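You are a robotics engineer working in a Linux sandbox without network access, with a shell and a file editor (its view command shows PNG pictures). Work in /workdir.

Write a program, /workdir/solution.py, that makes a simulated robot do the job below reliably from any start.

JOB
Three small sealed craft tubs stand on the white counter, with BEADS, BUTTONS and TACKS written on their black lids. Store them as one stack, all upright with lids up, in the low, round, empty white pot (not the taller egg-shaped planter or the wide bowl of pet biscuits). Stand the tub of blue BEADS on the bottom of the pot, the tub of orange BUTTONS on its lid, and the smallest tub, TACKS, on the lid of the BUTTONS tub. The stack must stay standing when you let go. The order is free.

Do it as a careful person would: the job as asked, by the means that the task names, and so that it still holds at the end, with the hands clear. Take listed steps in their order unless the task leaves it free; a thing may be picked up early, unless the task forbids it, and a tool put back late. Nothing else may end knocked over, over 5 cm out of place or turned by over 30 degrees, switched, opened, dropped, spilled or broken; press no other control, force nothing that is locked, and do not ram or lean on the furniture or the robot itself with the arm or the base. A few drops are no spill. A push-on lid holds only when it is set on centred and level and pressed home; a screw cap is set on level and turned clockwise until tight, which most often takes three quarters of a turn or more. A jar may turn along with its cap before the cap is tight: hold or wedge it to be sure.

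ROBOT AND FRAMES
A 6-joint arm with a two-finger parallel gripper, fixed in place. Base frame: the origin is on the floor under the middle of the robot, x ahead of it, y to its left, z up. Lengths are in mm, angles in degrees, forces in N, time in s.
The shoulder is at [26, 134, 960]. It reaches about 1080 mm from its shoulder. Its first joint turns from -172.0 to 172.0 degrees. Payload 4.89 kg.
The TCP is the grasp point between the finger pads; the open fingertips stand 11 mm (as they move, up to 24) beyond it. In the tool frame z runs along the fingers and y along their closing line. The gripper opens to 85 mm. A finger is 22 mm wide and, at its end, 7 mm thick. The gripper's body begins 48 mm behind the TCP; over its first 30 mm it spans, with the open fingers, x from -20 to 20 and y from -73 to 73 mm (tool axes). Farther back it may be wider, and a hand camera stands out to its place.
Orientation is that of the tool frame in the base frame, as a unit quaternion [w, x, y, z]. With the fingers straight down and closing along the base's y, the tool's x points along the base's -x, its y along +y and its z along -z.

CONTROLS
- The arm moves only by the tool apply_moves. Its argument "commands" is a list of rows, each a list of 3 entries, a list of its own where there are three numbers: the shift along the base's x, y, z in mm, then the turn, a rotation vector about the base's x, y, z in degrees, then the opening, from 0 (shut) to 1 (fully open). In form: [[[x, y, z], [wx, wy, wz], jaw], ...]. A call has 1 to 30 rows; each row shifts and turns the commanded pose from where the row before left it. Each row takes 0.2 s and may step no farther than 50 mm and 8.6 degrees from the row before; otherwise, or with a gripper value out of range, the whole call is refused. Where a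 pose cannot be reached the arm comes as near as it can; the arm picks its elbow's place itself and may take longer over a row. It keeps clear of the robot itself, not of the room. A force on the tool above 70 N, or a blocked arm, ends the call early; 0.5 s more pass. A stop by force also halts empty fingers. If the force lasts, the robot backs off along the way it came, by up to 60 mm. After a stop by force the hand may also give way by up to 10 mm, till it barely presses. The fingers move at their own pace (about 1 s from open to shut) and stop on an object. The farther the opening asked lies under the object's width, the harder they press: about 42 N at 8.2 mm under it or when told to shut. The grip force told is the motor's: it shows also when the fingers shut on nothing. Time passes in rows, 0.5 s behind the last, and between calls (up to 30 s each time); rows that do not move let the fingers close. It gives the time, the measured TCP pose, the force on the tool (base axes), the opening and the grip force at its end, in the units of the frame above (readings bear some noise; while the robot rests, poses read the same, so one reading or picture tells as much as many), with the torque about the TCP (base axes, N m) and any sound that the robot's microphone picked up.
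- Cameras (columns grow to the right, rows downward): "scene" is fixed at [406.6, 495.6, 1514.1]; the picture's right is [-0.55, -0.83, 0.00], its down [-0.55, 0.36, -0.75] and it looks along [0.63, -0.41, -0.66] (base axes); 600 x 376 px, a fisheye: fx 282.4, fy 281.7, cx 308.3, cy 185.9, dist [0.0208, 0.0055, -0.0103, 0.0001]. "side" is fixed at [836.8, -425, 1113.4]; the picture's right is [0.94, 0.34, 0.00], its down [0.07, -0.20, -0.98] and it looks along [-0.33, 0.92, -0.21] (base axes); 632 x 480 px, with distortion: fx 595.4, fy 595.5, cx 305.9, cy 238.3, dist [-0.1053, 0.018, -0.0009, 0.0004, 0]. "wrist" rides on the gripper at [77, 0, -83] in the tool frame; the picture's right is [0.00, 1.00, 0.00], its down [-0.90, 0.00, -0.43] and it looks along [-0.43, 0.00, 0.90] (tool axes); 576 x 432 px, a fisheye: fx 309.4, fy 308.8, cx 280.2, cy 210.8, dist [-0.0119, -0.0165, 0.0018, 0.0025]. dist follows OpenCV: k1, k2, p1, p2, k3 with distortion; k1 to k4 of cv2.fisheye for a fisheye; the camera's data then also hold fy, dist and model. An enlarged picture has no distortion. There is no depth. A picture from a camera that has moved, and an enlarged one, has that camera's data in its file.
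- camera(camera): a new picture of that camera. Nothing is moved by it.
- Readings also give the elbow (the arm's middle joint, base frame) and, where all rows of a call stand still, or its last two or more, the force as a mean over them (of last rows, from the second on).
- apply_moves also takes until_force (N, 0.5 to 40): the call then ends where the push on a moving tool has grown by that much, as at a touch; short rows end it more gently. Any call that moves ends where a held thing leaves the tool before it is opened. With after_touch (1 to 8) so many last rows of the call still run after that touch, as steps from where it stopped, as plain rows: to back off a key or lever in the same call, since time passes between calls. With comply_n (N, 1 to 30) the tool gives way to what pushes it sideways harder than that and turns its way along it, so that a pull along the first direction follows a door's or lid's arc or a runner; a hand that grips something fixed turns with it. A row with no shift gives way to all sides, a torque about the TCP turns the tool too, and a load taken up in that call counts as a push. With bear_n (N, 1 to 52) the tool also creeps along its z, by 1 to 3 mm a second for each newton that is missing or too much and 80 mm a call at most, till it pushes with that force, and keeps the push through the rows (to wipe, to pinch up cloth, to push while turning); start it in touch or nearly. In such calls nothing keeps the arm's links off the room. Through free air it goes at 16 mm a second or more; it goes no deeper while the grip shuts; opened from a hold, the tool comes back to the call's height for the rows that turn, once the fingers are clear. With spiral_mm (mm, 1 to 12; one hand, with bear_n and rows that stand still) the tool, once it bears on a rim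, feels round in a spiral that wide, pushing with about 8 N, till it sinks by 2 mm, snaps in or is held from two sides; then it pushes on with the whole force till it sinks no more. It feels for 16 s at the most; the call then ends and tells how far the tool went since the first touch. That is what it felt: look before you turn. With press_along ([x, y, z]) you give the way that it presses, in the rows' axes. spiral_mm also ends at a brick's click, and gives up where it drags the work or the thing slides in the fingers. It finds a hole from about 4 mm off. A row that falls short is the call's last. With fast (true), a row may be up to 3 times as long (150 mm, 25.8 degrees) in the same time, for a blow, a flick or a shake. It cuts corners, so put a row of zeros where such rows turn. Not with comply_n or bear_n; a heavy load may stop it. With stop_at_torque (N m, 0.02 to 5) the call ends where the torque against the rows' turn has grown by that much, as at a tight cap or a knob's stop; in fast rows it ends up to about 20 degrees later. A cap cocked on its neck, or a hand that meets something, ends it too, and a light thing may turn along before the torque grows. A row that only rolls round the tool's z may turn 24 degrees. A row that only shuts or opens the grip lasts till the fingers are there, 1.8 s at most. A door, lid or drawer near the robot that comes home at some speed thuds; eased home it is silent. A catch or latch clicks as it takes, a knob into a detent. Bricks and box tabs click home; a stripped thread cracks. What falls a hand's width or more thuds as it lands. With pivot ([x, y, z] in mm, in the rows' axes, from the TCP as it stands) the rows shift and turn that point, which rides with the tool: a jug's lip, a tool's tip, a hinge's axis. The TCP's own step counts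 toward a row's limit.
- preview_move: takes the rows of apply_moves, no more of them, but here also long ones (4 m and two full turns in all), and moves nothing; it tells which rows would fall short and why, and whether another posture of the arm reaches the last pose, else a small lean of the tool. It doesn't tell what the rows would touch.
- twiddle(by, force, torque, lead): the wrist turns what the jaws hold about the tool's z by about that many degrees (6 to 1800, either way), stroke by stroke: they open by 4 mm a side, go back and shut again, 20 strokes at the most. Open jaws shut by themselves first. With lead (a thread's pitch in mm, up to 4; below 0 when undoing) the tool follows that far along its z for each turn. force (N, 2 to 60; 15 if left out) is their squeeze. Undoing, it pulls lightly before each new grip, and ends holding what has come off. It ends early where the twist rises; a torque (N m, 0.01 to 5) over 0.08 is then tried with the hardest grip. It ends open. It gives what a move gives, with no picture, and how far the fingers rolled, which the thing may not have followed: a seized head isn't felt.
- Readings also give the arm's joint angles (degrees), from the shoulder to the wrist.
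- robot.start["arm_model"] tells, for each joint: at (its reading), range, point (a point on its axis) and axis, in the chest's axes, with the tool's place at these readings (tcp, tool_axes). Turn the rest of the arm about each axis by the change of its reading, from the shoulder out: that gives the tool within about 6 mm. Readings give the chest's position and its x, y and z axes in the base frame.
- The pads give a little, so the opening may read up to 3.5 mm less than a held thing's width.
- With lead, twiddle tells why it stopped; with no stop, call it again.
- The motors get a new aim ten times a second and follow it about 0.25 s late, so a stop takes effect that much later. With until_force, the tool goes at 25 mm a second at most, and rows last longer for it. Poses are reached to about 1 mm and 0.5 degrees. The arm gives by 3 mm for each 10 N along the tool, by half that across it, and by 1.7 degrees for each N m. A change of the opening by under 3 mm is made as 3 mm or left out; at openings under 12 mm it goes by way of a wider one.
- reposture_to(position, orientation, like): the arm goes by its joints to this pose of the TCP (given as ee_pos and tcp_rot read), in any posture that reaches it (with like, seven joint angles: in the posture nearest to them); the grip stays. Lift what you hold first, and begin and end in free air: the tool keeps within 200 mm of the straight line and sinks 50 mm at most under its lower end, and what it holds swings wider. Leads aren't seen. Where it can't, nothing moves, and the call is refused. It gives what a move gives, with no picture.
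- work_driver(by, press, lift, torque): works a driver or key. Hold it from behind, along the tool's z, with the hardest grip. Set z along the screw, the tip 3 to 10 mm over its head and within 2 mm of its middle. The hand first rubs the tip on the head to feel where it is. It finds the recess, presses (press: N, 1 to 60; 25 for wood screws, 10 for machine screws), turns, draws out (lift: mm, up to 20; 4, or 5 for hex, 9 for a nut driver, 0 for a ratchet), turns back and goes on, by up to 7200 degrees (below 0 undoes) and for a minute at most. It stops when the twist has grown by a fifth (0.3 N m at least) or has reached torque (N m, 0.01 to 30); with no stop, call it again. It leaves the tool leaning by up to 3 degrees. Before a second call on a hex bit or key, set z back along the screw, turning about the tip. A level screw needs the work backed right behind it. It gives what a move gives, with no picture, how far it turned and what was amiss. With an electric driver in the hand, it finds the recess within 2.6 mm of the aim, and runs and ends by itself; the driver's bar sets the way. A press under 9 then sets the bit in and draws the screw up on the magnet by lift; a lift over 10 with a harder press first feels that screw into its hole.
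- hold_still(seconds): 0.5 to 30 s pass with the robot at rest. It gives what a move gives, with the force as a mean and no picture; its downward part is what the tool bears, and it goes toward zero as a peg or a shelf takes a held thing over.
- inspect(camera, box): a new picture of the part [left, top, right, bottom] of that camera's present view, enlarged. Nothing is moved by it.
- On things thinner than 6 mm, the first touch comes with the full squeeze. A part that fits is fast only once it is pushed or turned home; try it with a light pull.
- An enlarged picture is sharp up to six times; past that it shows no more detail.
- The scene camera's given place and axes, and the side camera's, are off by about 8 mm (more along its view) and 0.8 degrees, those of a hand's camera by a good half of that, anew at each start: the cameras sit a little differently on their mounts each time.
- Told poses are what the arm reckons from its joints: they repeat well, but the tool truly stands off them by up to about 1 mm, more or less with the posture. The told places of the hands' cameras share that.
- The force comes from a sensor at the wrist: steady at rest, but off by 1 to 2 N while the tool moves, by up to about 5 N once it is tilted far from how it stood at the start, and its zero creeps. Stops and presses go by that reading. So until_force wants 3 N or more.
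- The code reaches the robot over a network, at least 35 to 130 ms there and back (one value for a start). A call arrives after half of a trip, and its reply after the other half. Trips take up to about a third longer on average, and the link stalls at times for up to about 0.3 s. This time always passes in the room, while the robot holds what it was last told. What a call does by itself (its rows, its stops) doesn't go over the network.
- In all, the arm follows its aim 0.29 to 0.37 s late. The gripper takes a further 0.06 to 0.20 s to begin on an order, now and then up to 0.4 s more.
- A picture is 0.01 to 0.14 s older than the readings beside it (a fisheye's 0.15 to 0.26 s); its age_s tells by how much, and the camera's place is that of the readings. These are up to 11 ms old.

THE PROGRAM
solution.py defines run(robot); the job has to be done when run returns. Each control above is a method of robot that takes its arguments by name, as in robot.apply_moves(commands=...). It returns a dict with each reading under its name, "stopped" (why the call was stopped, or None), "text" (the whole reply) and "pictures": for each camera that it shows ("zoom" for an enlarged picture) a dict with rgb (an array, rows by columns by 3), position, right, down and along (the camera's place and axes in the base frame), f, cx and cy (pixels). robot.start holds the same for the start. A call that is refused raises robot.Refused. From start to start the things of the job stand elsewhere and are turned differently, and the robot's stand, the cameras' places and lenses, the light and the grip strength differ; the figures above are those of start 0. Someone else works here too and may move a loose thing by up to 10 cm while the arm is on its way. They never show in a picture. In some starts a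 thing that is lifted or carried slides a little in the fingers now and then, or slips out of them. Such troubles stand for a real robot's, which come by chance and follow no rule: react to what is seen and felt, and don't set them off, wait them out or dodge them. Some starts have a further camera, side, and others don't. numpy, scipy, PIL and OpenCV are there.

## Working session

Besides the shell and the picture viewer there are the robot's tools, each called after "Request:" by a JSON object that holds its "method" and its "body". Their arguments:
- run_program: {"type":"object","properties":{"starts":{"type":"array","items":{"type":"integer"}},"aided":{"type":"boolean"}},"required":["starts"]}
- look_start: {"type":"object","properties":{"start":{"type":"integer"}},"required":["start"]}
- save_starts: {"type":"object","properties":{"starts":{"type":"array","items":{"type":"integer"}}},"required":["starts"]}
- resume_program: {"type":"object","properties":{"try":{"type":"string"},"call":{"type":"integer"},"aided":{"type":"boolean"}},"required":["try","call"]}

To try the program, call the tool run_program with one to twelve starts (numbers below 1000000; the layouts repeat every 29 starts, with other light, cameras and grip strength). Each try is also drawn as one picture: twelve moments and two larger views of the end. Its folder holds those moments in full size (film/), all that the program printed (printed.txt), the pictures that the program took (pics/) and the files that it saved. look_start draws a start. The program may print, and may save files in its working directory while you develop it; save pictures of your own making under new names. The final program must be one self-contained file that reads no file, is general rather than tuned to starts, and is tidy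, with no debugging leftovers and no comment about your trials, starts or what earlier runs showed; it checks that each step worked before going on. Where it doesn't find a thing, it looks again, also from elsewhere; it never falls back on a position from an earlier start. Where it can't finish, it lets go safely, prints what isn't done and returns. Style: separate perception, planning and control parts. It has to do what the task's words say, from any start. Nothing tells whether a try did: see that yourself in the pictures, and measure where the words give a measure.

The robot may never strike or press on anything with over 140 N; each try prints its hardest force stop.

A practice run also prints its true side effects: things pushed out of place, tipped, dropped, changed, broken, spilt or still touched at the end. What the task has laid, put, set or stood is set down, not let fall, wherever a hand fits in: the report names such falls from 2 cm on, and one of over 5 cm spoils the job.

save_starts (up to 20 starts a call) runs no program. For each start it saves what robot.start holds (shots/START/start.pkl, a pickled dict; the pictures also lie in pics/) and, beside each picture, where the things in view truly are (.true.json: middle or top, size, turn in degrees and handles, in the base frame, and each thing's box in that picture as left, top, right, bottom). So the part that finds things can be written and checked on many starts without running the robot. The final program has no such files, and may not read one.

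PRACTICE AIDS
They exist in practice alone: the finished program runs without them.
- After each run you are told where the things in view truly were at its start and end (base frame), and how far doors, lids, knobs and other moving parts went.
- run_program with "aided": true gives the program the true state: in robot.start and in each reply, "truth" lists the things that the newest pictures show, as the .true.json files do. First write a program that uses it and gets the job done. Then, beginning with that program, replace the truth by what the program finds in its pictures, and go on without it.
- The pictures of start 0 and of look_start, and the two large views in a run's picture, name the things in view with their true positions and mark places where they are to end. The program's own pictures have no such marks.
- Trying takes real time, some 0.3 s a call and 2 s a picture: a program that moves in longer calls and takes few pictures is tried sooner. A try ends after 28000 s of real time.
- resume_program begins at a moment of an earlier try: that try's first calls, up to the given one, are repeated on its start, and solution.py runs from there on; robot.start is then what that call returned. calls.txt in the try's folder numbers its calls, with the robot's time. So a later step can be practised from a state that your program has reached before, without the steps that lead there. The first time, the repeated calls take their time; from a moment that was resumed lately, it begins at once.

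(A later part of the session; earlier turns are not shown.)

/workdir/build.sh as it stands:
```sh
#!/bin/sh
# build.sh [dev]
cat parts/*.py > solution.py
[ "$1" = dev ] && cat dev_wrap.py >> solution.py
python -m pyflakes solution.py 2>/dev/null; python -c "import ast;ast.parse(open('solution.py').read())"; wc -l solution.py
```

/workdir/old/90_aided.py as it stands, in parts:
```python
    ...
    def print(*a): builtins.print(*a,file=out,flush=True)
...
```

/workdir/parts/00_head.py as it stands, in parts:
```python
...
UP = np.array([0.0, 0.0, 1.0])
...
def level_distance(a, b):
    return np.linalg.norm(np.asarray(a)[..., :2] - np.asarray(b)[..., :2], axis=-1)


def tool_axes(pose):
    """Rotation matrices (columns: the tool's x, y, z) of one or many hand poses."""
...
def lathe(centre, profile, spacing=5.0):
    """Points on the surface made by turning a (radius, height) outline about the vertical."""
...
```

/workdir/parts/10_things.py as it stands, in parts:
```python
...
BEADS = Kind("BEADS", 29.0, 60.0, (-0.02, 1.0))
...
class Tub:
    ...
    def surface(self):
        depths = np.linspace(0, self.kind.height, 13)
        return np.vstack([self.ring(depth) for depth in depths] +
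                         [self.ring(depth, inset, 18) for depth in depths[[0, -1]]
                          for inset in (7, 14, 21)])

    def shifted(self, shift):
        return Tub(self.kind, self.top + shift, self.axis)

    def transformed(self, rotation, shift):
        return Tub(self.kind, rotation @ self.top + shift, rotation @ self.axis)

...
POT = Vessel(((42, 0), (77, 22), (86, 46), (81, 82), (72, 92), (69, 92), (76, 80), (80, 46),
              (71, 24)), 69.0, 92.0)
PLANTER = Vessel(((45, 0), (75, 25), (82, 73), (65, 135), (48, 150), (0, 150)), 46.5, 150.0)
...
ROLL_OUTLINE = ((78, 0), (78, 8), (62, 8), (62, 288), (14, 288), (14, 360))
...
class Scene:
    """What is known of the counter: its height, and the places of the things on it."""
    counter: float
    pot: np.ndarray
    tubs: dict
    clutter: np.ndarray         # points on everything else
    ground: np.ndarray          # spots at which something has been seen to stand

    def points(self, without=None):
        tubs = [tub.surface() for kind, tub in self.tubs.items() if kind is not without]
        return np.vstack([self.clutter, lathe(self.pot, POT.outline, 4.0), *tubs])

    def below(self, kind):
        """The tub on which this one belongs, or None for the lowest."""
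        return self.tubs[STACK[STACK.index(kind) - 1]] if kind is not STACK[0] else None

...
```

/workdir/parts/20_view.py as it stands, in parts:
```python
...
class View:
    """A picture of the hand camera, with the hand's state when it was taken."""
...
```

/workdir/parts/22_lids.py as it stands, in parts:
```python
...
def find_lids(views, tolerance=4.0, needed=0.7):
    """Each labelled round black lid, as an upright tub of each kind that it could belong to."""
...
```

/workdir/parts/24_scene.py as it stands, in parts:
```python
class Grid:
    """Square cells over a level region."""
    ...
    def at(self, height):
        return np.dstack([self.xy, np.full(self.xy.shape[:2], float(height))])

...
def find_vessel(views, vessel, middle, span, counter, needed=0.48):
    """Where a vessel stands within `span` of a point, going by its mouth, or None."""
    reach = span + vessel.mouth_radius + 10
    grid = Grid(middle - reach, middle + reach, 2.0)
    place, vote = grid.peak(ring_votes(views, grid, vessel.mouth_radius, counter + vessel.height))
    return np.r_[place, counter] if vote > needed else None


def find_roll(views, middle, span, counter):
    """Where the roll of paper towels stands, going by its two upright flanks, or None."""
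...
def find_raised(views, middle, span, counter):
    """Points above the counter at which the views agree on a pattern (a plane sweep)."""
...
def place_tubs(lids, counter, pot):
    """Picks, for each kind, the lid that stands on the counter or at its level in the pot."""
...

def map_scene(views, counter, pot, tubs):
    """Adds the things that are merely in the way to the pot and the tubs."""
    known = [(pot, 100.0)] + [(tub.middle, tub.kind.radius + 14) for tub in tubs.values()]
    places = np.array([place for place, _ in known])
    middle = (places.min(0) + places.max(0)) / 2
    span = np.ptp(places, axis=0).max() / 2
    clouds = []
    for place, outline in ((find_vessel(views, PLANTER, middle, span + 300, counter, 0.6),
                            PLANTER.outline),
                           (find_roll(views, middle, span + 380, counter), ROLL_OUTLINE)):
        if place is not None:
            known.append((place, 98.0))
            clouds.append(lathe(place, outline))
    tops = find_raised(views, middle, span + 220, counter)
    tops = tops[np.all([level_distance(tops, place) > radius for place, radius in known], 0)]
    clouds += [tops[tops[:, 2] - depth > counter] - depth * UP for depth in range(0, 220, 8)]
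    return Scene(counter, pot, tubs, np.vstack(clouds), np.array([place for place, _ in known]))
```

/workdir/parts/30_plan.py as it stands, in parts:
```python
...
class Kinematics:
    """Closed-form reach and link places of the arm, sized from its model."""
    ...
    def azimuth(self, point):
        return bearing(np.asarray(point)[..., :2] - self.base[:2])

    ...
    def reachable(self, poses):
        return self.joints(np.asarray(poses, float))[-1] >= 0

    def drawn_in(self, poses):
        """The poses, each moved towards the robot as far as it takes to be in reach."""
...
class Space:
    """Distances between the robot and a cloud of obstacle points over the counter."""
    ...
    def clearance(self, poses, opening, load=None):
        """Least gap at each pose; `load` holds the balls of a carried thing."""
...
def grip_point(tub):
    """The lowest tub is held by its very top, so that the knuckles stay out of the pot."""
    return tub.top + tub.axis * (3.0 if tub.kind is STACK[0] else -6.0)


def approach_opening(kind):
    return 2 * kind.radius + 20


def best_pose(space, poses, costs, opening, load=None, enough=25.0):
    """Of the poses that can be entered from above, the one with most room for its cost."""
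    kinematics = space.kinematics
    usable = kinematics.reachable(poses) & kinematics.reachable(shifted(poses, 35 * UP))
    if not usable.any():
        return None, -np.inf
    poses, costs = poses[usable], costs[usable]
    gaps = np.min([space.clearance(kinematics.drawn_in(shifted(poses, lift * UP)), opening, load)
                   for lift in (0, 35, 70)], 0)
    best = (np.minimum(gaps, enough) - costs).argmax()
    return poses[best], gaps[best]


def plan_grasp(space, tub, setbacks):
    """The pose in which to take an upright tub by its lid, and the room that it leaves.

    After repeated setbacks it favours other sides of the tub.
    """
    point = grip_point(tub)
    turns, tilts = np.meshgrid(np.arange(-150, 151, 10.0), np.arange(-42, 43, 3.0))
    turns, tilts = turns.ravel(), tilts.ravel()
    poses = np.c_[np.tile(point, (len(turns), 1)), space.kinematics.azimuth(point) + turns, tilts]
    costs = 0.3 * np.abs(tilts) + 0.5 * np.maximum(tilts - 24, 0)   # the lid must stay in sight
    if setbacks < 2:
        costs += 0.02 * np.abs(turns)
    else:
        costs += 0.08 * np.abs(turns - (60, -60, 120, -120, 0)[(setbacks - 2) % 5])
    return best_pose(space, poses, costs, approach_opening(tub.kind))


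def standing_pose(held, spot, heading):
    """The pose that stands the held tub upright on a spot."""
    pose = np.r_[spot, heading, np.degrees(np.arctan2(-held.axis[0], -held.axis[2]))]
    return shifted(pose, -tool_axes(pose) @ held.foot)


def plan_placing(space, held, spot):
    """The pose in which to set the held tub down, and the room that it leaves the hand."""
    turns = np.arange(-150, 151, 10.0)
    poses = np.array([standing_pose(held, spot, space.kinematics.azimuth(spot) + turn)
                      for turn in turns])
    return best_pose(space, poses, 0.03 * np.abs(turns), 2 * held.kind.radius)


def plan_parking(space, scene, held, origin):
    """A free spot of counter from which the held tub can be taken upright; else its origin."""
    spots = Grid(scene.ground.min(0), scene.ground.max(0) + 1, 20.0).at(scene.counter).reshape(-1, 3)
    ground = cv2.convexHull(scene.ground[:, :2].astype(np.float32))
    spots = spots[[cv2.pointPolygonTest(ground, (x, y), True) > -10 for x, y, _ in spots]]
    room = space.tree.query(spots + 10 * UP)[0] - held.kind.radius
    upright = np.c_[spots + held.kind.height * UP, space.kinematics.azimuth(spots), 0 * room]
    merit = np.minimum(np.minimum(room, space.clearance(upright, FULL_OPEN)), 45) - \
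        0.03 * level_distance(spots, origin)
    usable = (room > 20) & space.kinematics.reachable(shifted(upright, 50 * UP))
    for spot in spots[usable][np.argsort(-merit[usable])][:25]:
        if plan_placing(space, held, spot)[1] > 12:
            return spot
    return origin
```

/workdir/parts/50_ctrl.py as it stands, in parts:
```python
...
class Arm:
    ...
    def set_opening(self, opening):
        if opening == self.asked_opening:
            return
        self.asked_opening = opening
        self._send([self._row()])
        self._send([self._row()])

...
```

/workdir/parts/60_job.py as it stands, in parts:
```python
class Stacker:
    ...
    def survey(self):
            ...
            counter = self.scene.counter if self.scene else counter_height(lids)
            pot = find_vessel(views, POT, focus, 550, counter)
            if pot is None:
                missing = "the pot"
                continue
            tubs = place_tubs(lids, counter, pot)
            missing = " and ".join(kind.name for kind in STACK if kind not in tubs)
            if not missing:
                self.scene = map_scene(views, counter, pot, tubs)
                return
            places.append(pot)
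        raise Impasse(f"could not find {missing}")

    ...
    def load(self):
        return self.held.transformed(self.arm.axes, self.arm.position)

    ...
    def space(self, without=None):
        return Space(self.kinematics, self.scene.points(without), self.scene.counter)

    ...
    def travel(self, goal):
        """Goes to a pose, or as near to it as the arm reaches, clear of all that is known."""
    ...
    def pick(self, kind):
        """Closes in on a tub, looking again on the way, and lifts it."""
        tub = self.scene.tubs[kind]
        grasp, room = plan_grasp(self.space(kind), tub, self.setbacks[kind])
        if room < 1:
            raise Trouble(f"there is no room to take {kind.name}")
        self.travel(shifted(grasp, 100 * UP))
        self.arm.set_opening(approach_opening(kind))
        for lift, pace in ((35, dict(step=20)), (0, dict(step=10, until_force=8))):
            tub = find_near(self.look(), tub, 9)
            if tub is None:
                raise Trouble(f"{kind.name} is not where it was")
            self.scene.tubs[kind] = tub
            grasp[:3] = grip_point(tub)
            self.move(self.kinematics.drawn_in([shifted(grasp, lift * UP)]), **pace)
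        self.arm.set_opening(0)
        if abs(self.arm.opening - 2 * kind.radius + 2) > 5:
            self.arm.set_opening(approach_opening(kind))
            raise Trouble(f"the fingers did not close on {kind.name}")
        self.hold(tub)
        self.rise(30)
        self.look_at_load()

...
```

```bash
cd /workdir && python - <<'EOF'
s=open('parts/30_plan.py').read()
old=s[s.index("def approach_opening"):s.index("def best_pose")]
s=s.replace(old,'')
old=s[s.index("def plan_grasp"):s.index("def standing_pose")]
s=s.replace(old,'''def plan_grasp(space, tub, setbacks):
    """The pose and opening with which to take an upright tub by its lid, and the room left.

    Where room is short it searches finer with a narrower hand; after repeated setbacks it
    favours other sides of the tub.
    """
    point = grip_point(tub)
    favourite, insistence = ((0, 0.02) if setbacks < 2 else
                             ((60, -60, 120, -120, 0)[(setbacks - 2) % 5], 0.08))
    for play, fineness, enough in ((20, 10.0, 25.0), (10, 5.0, 15.0)):
        turns, tilts = np.mgrid[-150:151:fineness, -48:58:3.0].reshape(2, -1)
        poses = np.c_[np.tile(point, (len(turns), 1)), space.kinematics.azimuth(point) + turns, tilts]
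        costs = 0.3 * np.abs(tilts) + 0.4 * np.maximum(tilts - 24, 0) + \\
            insistence * np.abs(turns - favourite)
        opening = 2 * tub.kind.radius + play
        pose, room = best_pose(space, poses, costs, opening, enough)
        if room > 10:
            break
    return pose, opening, room


''')
old=s[s.index("def best_pose"):s.index("def plan_grasp")]
s=s.replace(old,'''def best_pose(space, poses, costs, opening, enough=25.0):
    """Of the poses that can be entered from above, the one with most room for its cost."""
    kinematics = space.kinematics
    usable = kinematics.reachable(poses) & kinematics.reachable(shifted(poses, 30 * UP))
    if not usable.any():
        return None, -np.inf
    poses, costs = poses[usable], costs[usable]
    gaps = np.min([space.clearance(kinematics.drawn_in(shifted(poses, lift * UP)), opening)
                   for lift in (0, 35, 70)], 0)
    best = (np.minimum(gaps, enough) + 4 * np.minimum(gaps - 7, 0) - costs).argmax()
    return poses[best], gaps[best]


''')
open('parts/30_plan.py','w').write(s)

s=open('parts/60_job.py').read()
s=s.replace('''        grasp, room = plan_grasp(self.space(kind), tub, self.setbacks[kind])
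        if room < 1:''','''        grasp, opening, room = plan_grasp(self.space(kind), tub, self.setbacks[kind])
        if room < -3:''')
s=s.replace('''        self.travel(shifted(grasp, 100 * UP))
        self.arm.set_opening(approach_opening(kind))
        for lift, pace in ((35, dict(step=20)), (0, dict(step=10, until_force=8))):
''','''        self.arm.set_opening(opening)
        self.travel(shifted(grasp, 100 * UP))
        last_look = 35 + max(grasp[4] - 35, 0)      # a leaning camera needs height to see the lid
        for lift, pace in ((last_look, dict(step=20)), (0, dict(step=10, until_force=8))):
''')
s=s.replace("self.arm.set_opening(approach_opening(kind))","self.arm.set_opening(opening)")
s=s.replace("self.scene = map_scene(views, counter, pot, tubs)","""fixtures = {**(self.scene.fixtures if self.scene else {}),
                            **find_fixtures(views, focus, counter)}
                self.scene = map_scene(views, counter, pot, tubs, fixtures)""")
open('parts/60_job.py','w').write(s)

s=open('parts/24_scene.py').read()
s=s[:s.index("def map_scene")]+'''def find_fixtures(views, middle, counter):
    """The places of the two tall, plain things that a plane sweep misses, by their outlines."""
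    places = {PLANTER.outline: find_vessel(views, PLANTER, middle, 550, counter, 0.6),
              ROLL_OUTLINE: find_roll(views, middle, 650, counter)}
    return {outline: place for outline, place in places.items() if place is not None}


def map_scene(views, counter, pot, tubs, fixtures):
    """Adds what is merely in the way to the things that have been recognised."""
    places = np.array([pot] + [tub.middle for tub in tubs.values()])
    tops = find_raised(views, (places.min(0) + places.max(0)) / 2,
                       np.ptp(places, axis=0).max() / 2 + 220, counter)
    for place in (pot, *fixtures.values()):
        tops = tops[level_distance(tops, place) > 100]
    for tub in tubs.values():
        tops = tops[level_distance(tops, tub.middle) > tub.kind.radius + 14]
    columns = [tops[tops[:, 2] - depth > counter] - depth * UP for depth in range(0, 220, 8)]
    return Scene(counter, pot, tubs, fixtures, np.vstack(columns))
'''
open('parts/24_scene.py','w').write(s)

s=open('parts/10_things.py').read()
old=s[s.index("    clutter: np.ndarray"):s.index("    def below(")]
s=s.replace(old,'''    fixtures: dict              # places of other round things, by their outlines
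    clutter: np.ndarray         # points on everything else

    def points(self, without=None):
        tubs = [tub.surface() for kind, tub in self.tubs.items() if kind is not without]
        fixtures = [lathe(place, outline) for outline, place in self.fixtures.items()]
        return np.vstack([self.clutter, lathe(self.pot, POT.outline, 4.0), *fixtures, *tubs])

    def ground(self):
        """Spots at which something stands on the counter, which reaches at least that far."""
        return np.array([self.pot, *self.fixtures.values(),
                         *(tub.middle for tub in self.tubs.values())])

''')
open('parts/10_things.py','w').write(s)
s=open('parts/30_plan.py').read()
s=s.replace('''    spots = Grid(scene.ground.min(0), scene.ground.max(0) + 1, 20.0).at(scene.counter).reshape(-1, 3)
    ground = cv2.convexHull(scene.ground[:, :2].astype(np.float32))
''','''    ground = scene.ground()
    spots = Grid(ground.min(0), ground.max(0) + 1, 20.0).at(scene.counter).reshape(-1, 3)
    ground = cv2.convexHull(ground[:, :2].astype(np.float32))
''')
open('parts/30_plan.py','w').write(s)
EOF
./build.sh dev; python t13.py 010; cat > t15.py <<'EOF'
from t_lab import *
d='runs/010_start43'; log=pickle.load(open(d+'/log.pkl','rb')); K=Kinematics(pickle.load(open('shots/14/start.pkl','rb')))
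V=[View(e['pic'],e['p'],e['R'],e['width'],e['mount']) for e in log[-7:]]; F=np.array([700,400,800.])
L=find_lids(V); c=769.7; pot=find_vessel(V,POT,F,550,c); tubs=place_tubs(L,c,pot); sc=map_scene(V,c,pot,tubs,find_fixtures(V,F,c))
t0=time.time(); sp=Space(K,sc.points(BEADS),c); g,o,r=plan_grasp(sp,tubs[BEADS],2); print(g,o,r,time.time()-t0)
R=tool_axes(g); held=tubs[BEADS].transformed(R.T,-R.T@g[:3]); s=plan_parking(sp,sc,held,tubs[BEADS].foot); print(s,plan_placing(sp,held,s))
EOF
python t15.py
```

```text
1283 solution.py
010_start39 16 held BEADS tilt 21 slide 9 [ 3.6  0.  -1.5]
010_start44 14 held BEADS tilt -3 slide 9 [-4.7 -1.5 -4.3]
010_start45 17 held BEADS tilt 0 slide 5 [-1.2  0.3  4.7]
near 98 mean [ 0.1  0.9 -0.1] sd [0.8 0.9 0.9] max [1.9 2.8 2.1]
held 113 mean [ 0.4  1.4 -0.5] sd [1.3 0.8 1. ] max [4.7 3.3 4.7]
bad 3
[932.1 573.1 833.8  68.3  48. ] 68.0 7.178039080996582 0.1491413116455078
[869.  367.5 769.7] (array([869. , 367.5, 832.7,  24.4,  48. ]), np.float64(41.275268939510404))
```

```bash
cd /workdir && ls && cat build.sh && wc -l parts/*.py && cat parts/00_head.py parts/10_things.py parts/20_view.py
```

```text
base.py
build.sh
dev.py
dev_wrap.py
ev.py
lay.py
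ml.py
mont.py
mounts.pkl
mounts7.pkl
ms.py
old
ov.py
parts
pics
runs
shots
solution.py
start0
summ.py
t10.py
t11.py
t12.py
t13.py
t14.py
t15.py
t2.py
t3.py
t4.py
t5.py
t6.py
t7.py
t8.py
t9.py
t_lab.py
#!/bin/sh
# build.sh [dev]
cat parts/*.py > solution.py
[ "$1" = dev ] && cat dev_wrap.py >> solution.py
python -m pyflakes solution.py 2>/dev/null; python -c "import ast;ast.parse(open('solution.py').read())"; wc -l solution.py
   68 parts/00_head.py
  126 parts/10_things.py
  117 parts/20_view.py
  187 parts/22_lids.py
  139 parts/24_scene.py
  226 parts/30_plan.py
   23 parts/32_views.py
   85 parts/50_ctrl.py
  266 parts/60_job.py
 1237 total
"""Stack the BEADS, BUTTONS and TACKS tubs in the low white pot.

Lengths are in mm and angles in degrees, in the robot's base frame.  A hand pose is the array
[x, y, z, heading, tilt]: the fingers always close along a level line, the hand camera faces
`heading`, and the fingers point `tilt` degrees from straight down towards that heading.
"""
from dataclasses import dataclass, field

import cv2
import numpy as np
from scipy import ndimage
from scipy.optimize import least_squares
from scipy.spatial import cKDTree
from scipy.spatial.transform import Rotation

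UP = np.array([0.0, 0.0, 1.0])
FULL_OPEN = 85.0


def unit(v):
    return v / np.maximum(np.linalg.norm(v, axis=-1, keepdims=True), 1e-9)


def wrap(angle):
    return (angle + 180.0) % 360.0 - 180.0


def direction(heading):
    a = np.radians(heading)
    return np.stack([np.cos(a), np.sin(a), np.zeros_like(a)], -1)


def bearing(v):
    return np.degrees(np.arctan2(v[..., 1], v[..., 0]))


def level_distance(a, b):
    return np.linalg.norm(np.asarray(a)[..., :2] - np.asarray(b)[..., :2], axis=-1)


def tool_axes(pose):
    """Rotation matrices (columns: the tool's x, y, z) of one or many hand poses."""
    pose = np.asarray(pose, float)
    ahead, tilt = direction(pose[..., 3]), np.radians(pose[..., 4:5])
    z = ahead * np.sin(tilt) - UP * np.cos(tilt)
    y = np.cross(UP, ahead)
    return np.stack([np.cross(y, z), y, z], -1)


def shifted(pose, shift):
    return np.asarray(pose, float) + np.r_[shift, 0.0, 0.0]


def fingertip_reach(opening):
    """How far the fingertips stand beyond the TCP."""
    return float(np.interp(opening, [0, 30, 44, 55, 70, 85], [24, 23.5, 22, 20, 16, 11]))


def lathe(centre, profile, spacing=5.0):
    """Points on the surface made by turning a (radius, height) outline about the vertical."""
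    rings = []
    for a, b in zip(profile[:-1], profile[1:]):
        steps = int(np.hypot(a[0] - b[0], a[1] - b[1]) / spacing) + 2
        for radius, height in np.linspace(a, b, steps):
            turns = np.linspace(0, 360, int(2 * np.pi * radius / spacing) + 1, endpoint=False)
            rings.append(radius * direction(turns) + height * UP)
    return np.vstack(rings) + centre


# --------------------------------------------------------------------------------------------
# What the things look like
# --------------------------------------------------------------------------------------------

@dataclass(frozen=True)
class Kind:
    name: str
    radius: float
    height: float
    hues: tuple         # range of the contents' blueness less redness


BEADS = Kind("BEADS", 29.0, 60.0, (-0.02, 1.0))
BUTTONS = Kind("BUTTONS", 29.0, 50.0, (-1.0, 0.01))
TACKS = Kind("TACKS", 23.0, 40.0, (-1.0, 1.0))
STACK = (BEADS, BUTTONS, TACKS)


@dataclass
class Tub:
    """A tub's place: the middle of its lid's face, and the way from its base to its lid."""
    kind: Kind
    top: np.ndarray
    axis: np.ndarray = field(default_factory=UP.copy)

    @property
    def middle(self):
        return self.top - self.axis * self.kind.height / 2

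    @property
    def foot(self):
        return self.top - self.axis * self.kind.height

    def ring(self, depth, inset=0.0, count=36):
        """Points round the tub, `depth` below its lid's face and `inset` inside its rim."""
        across = unit(np.cross(self.axis, UP if abs(self.axis[2]) < 0.7 else [1.0, 0, 0]))
        spokes = direction(np.arange(count) * 360.0 / count)[:, :2] @ \
            np.array([across, np.cross(self.axis, across)])
        return self.top - depth * self.axis + (self.kind.radius - inset) * spokes

    def lid_rims(self):
        return np.vstack([self.ring(0.7, 0.7), self.ring(9.0, 1.3)])

    def surface(self):
        depths = np.linspace(0, self.kind.height, 13)
        return np.vstack([self.ring(depth) for depth in depths] +
                         [self.ring(depth, inset, 18) for depth in depths[[0, -1]]
                          for inset in (7, 14, 21)])

    def shifted(self, shift):
        return Tub(self.kind, self.top + shift, self.axis)

    def transformed(self, rotation, shift):
        return Tub(self.kind, rotation @ self.top + shift, rotation @ self.axis)

    def moved(self, motion):
        """The tub after a shift and a turn (six numbers) about its lid's middle."""
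        turn = Rotation.from_rotvec(motion[3:], degrees=True)
        return Tub(self.kind, self.top + motion[:3], turn.apply(self.axis))


@dataclass(frozen=True)
class Vessel:
    """A round vessel: its (radius, height) outline, and the inner rim of its mouth."""
    outline: tuple
    mouth_radius: float
    height: float


POT = Vessel(((42, 0), (77, 22), (86, 46), (81, 82), (72, 92), (69, 92), (76, 80), (80, 46),
              (71, 24)), 69.0, 92.0)
PLANTER = Vessel(((45, 0), (75, 25), (82, 73), (65, 135), (48, 150), (0, 150)), 46.5, 150.0)
POT_FLOOR = 5.0
ROLL_RADIUS, ROLL_HEIGHT = 62.0, 288.0          # the paper towels on their stand
ROLL_OUTLINE = ((78, 0), (78, 8), (62, 8), (62, 288), (14, 288), (14, 360))


def seat_level(kind, counter):
    """The height at which a tub's base belongs."""
    return counter + POT_FLOOR + sum(lower.height for lower in STACK[:STACK.index(kind)])


@dataclass
class Scene:
    """What is known of the counter: its height, and the places of the things on it."""
    counter: float
    pot: np.ndarray
    tubs: dict
    fixtures: dict              # places of other round things, by their outlines
    clutter: np.ndarray         # points on everything else

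    def points(self, without=None):
        tubs = [tub.surface() for kind, tub in self.tubs.items() if kind is not without]
        fixtures = [lathe(place, outline) for outline, place in self.fixtures.items()]
        return np.vstack([self.clutter, lathe(self.pot, POT.outline, 4.0), *fixtures, *tubs])

    def ground(self):
        """Spots at which something stands on the counter, which reaches at least that far."""
        return np.array([self.pot, *self.fixtures.values(),
                         *(tub.middle for tub in self.tubs.values())])

    def below(self, kind):
        """The tub on which this one belongs, or None for the lowest."""
        return self.tubs[STACK[STACK.index(kind) - 1]] if kind is not STACK[0] else None

    def seat(self, kind):
        """Where the middle of a tub's base belongs."""
        return self.below(kind).top if self.below(kind) else self.pot + POT_FLOOR * UP

    def seated(self, kind):
        tub, seat, slack = self.tubs[kind], self.seat(kind), 8 if self.below(kind) else 18
        return (level_distance(tub.foot, seat) < slack and abs(tub.foot[2] - seat[2]) < 6
                and tub.axis[2] > 0.99)

    def to_do(self):
        """The tubs from the lowest one that is not in its place."""
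        done = next((k for k, kind in enumerate(STACK) if not self.seated(kind)), len(STACK))
        return STACK[done:]

    def move_pot(self, place):
        """Notes the pot's new place, and takes what stands in it along."""
        for kind, tub in self.tubs.items():
            if level_distance(tub.top, self.pot) < POT.mouth_radius:
                self.tubs[kind] = tub.shifted(place - self.pot)
        self.pot = place

# --------------------------------------------------------------------------------------------
# Perception
# --------------------------------------------------------------------------------------------

class View:
    """A picture of the hand camera, with the hand's state when it was taken."""

    def __init__(self, picture, tcp, axes, opening, mount=np.zeros(6)):
        self.rgb = np.asarray(picture["rgb"], np.float32)
        self.grey = self.rgb.mean(2)
        self.focal = np.array([picture["f"], picture.get("fy", picture["f"])])
        self.middle = np.array([picture["cx"], picture["cy"]])
        self.told_position = np.array(picture["position"], float)
        self.told_axes = np.array([picture["right"], picture["down"], picture["along"]], float).T
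        self.tcp, self.tool, self.opening = tcp, axes, opening
        self.angles = np.linspace(0, 1.45, 400)
        self.radii = self._lens(picture)
        self.remount(mount)
        rows, columns = np.indices(self.grey.shape)
        self.pixels = np.dstack([columns, rows]).astype(float)
        self.open_sight = self._open_sight()
        self.white = float(np.percentile(self.grey[self.open_sight], 90))

    def _lens(self, picture):
        """Distance from the picture's middle, in focal lengths, at each angle off the axis."""
        k = picture.get("dist", np.zeros(4))
        if picture.get("model") == "fisheye":
            return self.angles * np.polyval([k[3], k[2], k[1], k[0], 1], self.angles ** 2)
        slope = np.tan(self.angles)
        return np.maximum.accumulate(slope * np.polyval([k[1], k[0], 1], slope ** 2))

    def _open_sight(self):
        """Mask of the pixels that show neither the hand nor the lens's dark corners."""
        rays = self.rays(self.pixels)
        hidden = rays @ self.axes[:, 2] < np.cos(np.radians(55))
        origin, rays = self.tool.T @ (self.position - self.tcp), rays @ self.tool
        half, tip = self.opening / 2, fingertip_reach(self.opening)
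        for x in (-11, 0, 11):
            run = (x - origin[0]) / np.minimum(rays[..., 0], -1e-6)
            y, z = np.abs(origin[1] + run * rays[..., 1]), origin[2] + run * rays[..., 2]
            hidden |= (z < tip + 5) & (y > half - 3) & (y < half + 19)
            hidden |= (z < tip - 33) & (y > np.interp(z, [-72, tip - 42], [11, half]))
            hidden |= z < -43
        return ~hidden

    def hide(self, points):
        """Takes the outline of a thing in the foreground out of the open sight."""
        cover = np.zeros(self.grey.shape, np.uint8)
        cv2.fillConvexPoly(cover, cv2.convexHull(self.project(points).astype(np.int32)), 1)
        self.open_sight &= cv2.dilate(cover, np.ones((11, 11), np.uint8)) == 0

    def remount(self, mount):
        """Applies a correction (shift, turn) of the camera's seat, in the camera's own axes."""
        self.position = self.told_position + self.told_axes @ mount[:3]
        self.axes = self.told_axes @ Rotation.from_rotvec(mount[3:], degrees=True).as_matrix()

    def project(self, points):
        local = (np.asarray(points, float) - self.position) @ self.axes
        off_axis = np.hypot(local[..., 0], local[..., 1]) + 1e-9
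        radius = np.interp(np.arctan2(off_axis, local[..., 2]), self.angles, self.radii)
        return local[..., :2] * (radius / off_axis)[..., None] * self.focal + self.middle

    def rays(self, pixels):
        flat = (np.asarray(pixels, float) - self.middle) / self.focal
        radius = np.linalg.norm(flat, axis=-1, keepdims=True) + 1e-9
        angle = np.interp(radius, self.radii, self.angles)
        return np.concatenate([flat / radius * np.sin(angle), np.cos(angle)], -1) @ self.axes.T

    def on_level(self, pixels, height):
        rays = self.rays(pixels)
        return self.position + rays * (height - self.position[2]) / np.minimum(rays[..., 2:], -1e-3)

    @staticmethod
    def sample(image, pixels):
        """Values of an image at pixels of any array shape; 0 outside the picture."""
        flat = np.asarray(pixels, np.float32).reshape(-1, 2)
        block = np.resize(flat, (len(flat) // 1024 + 1, 1024, 2))
        values = cv2.remap(np.asarray(image, np.float32), block, None, cv2.INTER_LINEAR)
        values = values.reshape(-1, *image.shape[2:])[:len(flat)]
        return values.reshape(np.shape(pixels)[:-1] + image.shape[2:])

    def sees(self, pixels):
        return self.sample(self.open_sight, pixels) > 0.99


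def find_labels(view):
    """Pixel middles and half lengths of light words that are enclosed by a black ground."""
    grey, white = cv2.GaussianBlur(view.grey, (0, 0), 0.6), view.white
    found = []
    for level in (0.3, 0.4, 0.5, 0.62):
        _, islands, stats, _ = cv2.connectedComponentsWithStats(
            (grey > level * white).astype(np.uint8), connectivity=4)
        ink = (stats[:, cv2.CC_STAT_AREA] < 2500)[islands] & (islands > 0)
        words = cv2.morphologyEx(ink.astype(np.uint8), cv2.MORPH_CLOSE, np.ones((7, 7), np.uint8))
        words, _ = ndimage.label(words, np.ones((3, 3)))
        for index, box in enumerate(ndimage.find_objects(words), 1):
            box = tuple(slice(max(part.start - 4, 0), part.stop + 4) for part in box)
            word = words[box] == index
            if word.sum() < 8 or not view.open_sight[box][word].all():
                continue
            distance = ndimage.distance_transform_edt(~word)
            ground = np.median(view.rgb[box][(distance > 1) & (distance <= 2.5)], 0)
            letters = view.rgb[box][word].mean(0)
            spread = np.sqrt(np.linalg.eigvalsh(np.cov(view.pixels[box][word].T) + 0.1 * np.eye(2)))
            if (ground.mean() < 0.42 * white and np.ptp(ground) < 0.1 * white
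                    and np.ptp(letters) < 0.25 * letters.max() and spread[1] > 1.3 * spread[0]
                    and grey[box][word].max() > ground.mean() + 0.15 * white):
                weights = np.maximum(grey[box] - ground.mean(), 0) * (distance <= 1.5)
                middle = np.average(view.pixels[box].reshape(-1, 2), 0, weights.ravel())
                found.append((middle, np.sqrt(3) * spread[1]))
    kept = []
    for middle, length in sorted(found, key=lambda label: -label[1]):
        if all(np.linalg.norm(middle - other) > 1.2 * size for other, size in kept):
            kept.append((middle, length))
    return kept
```

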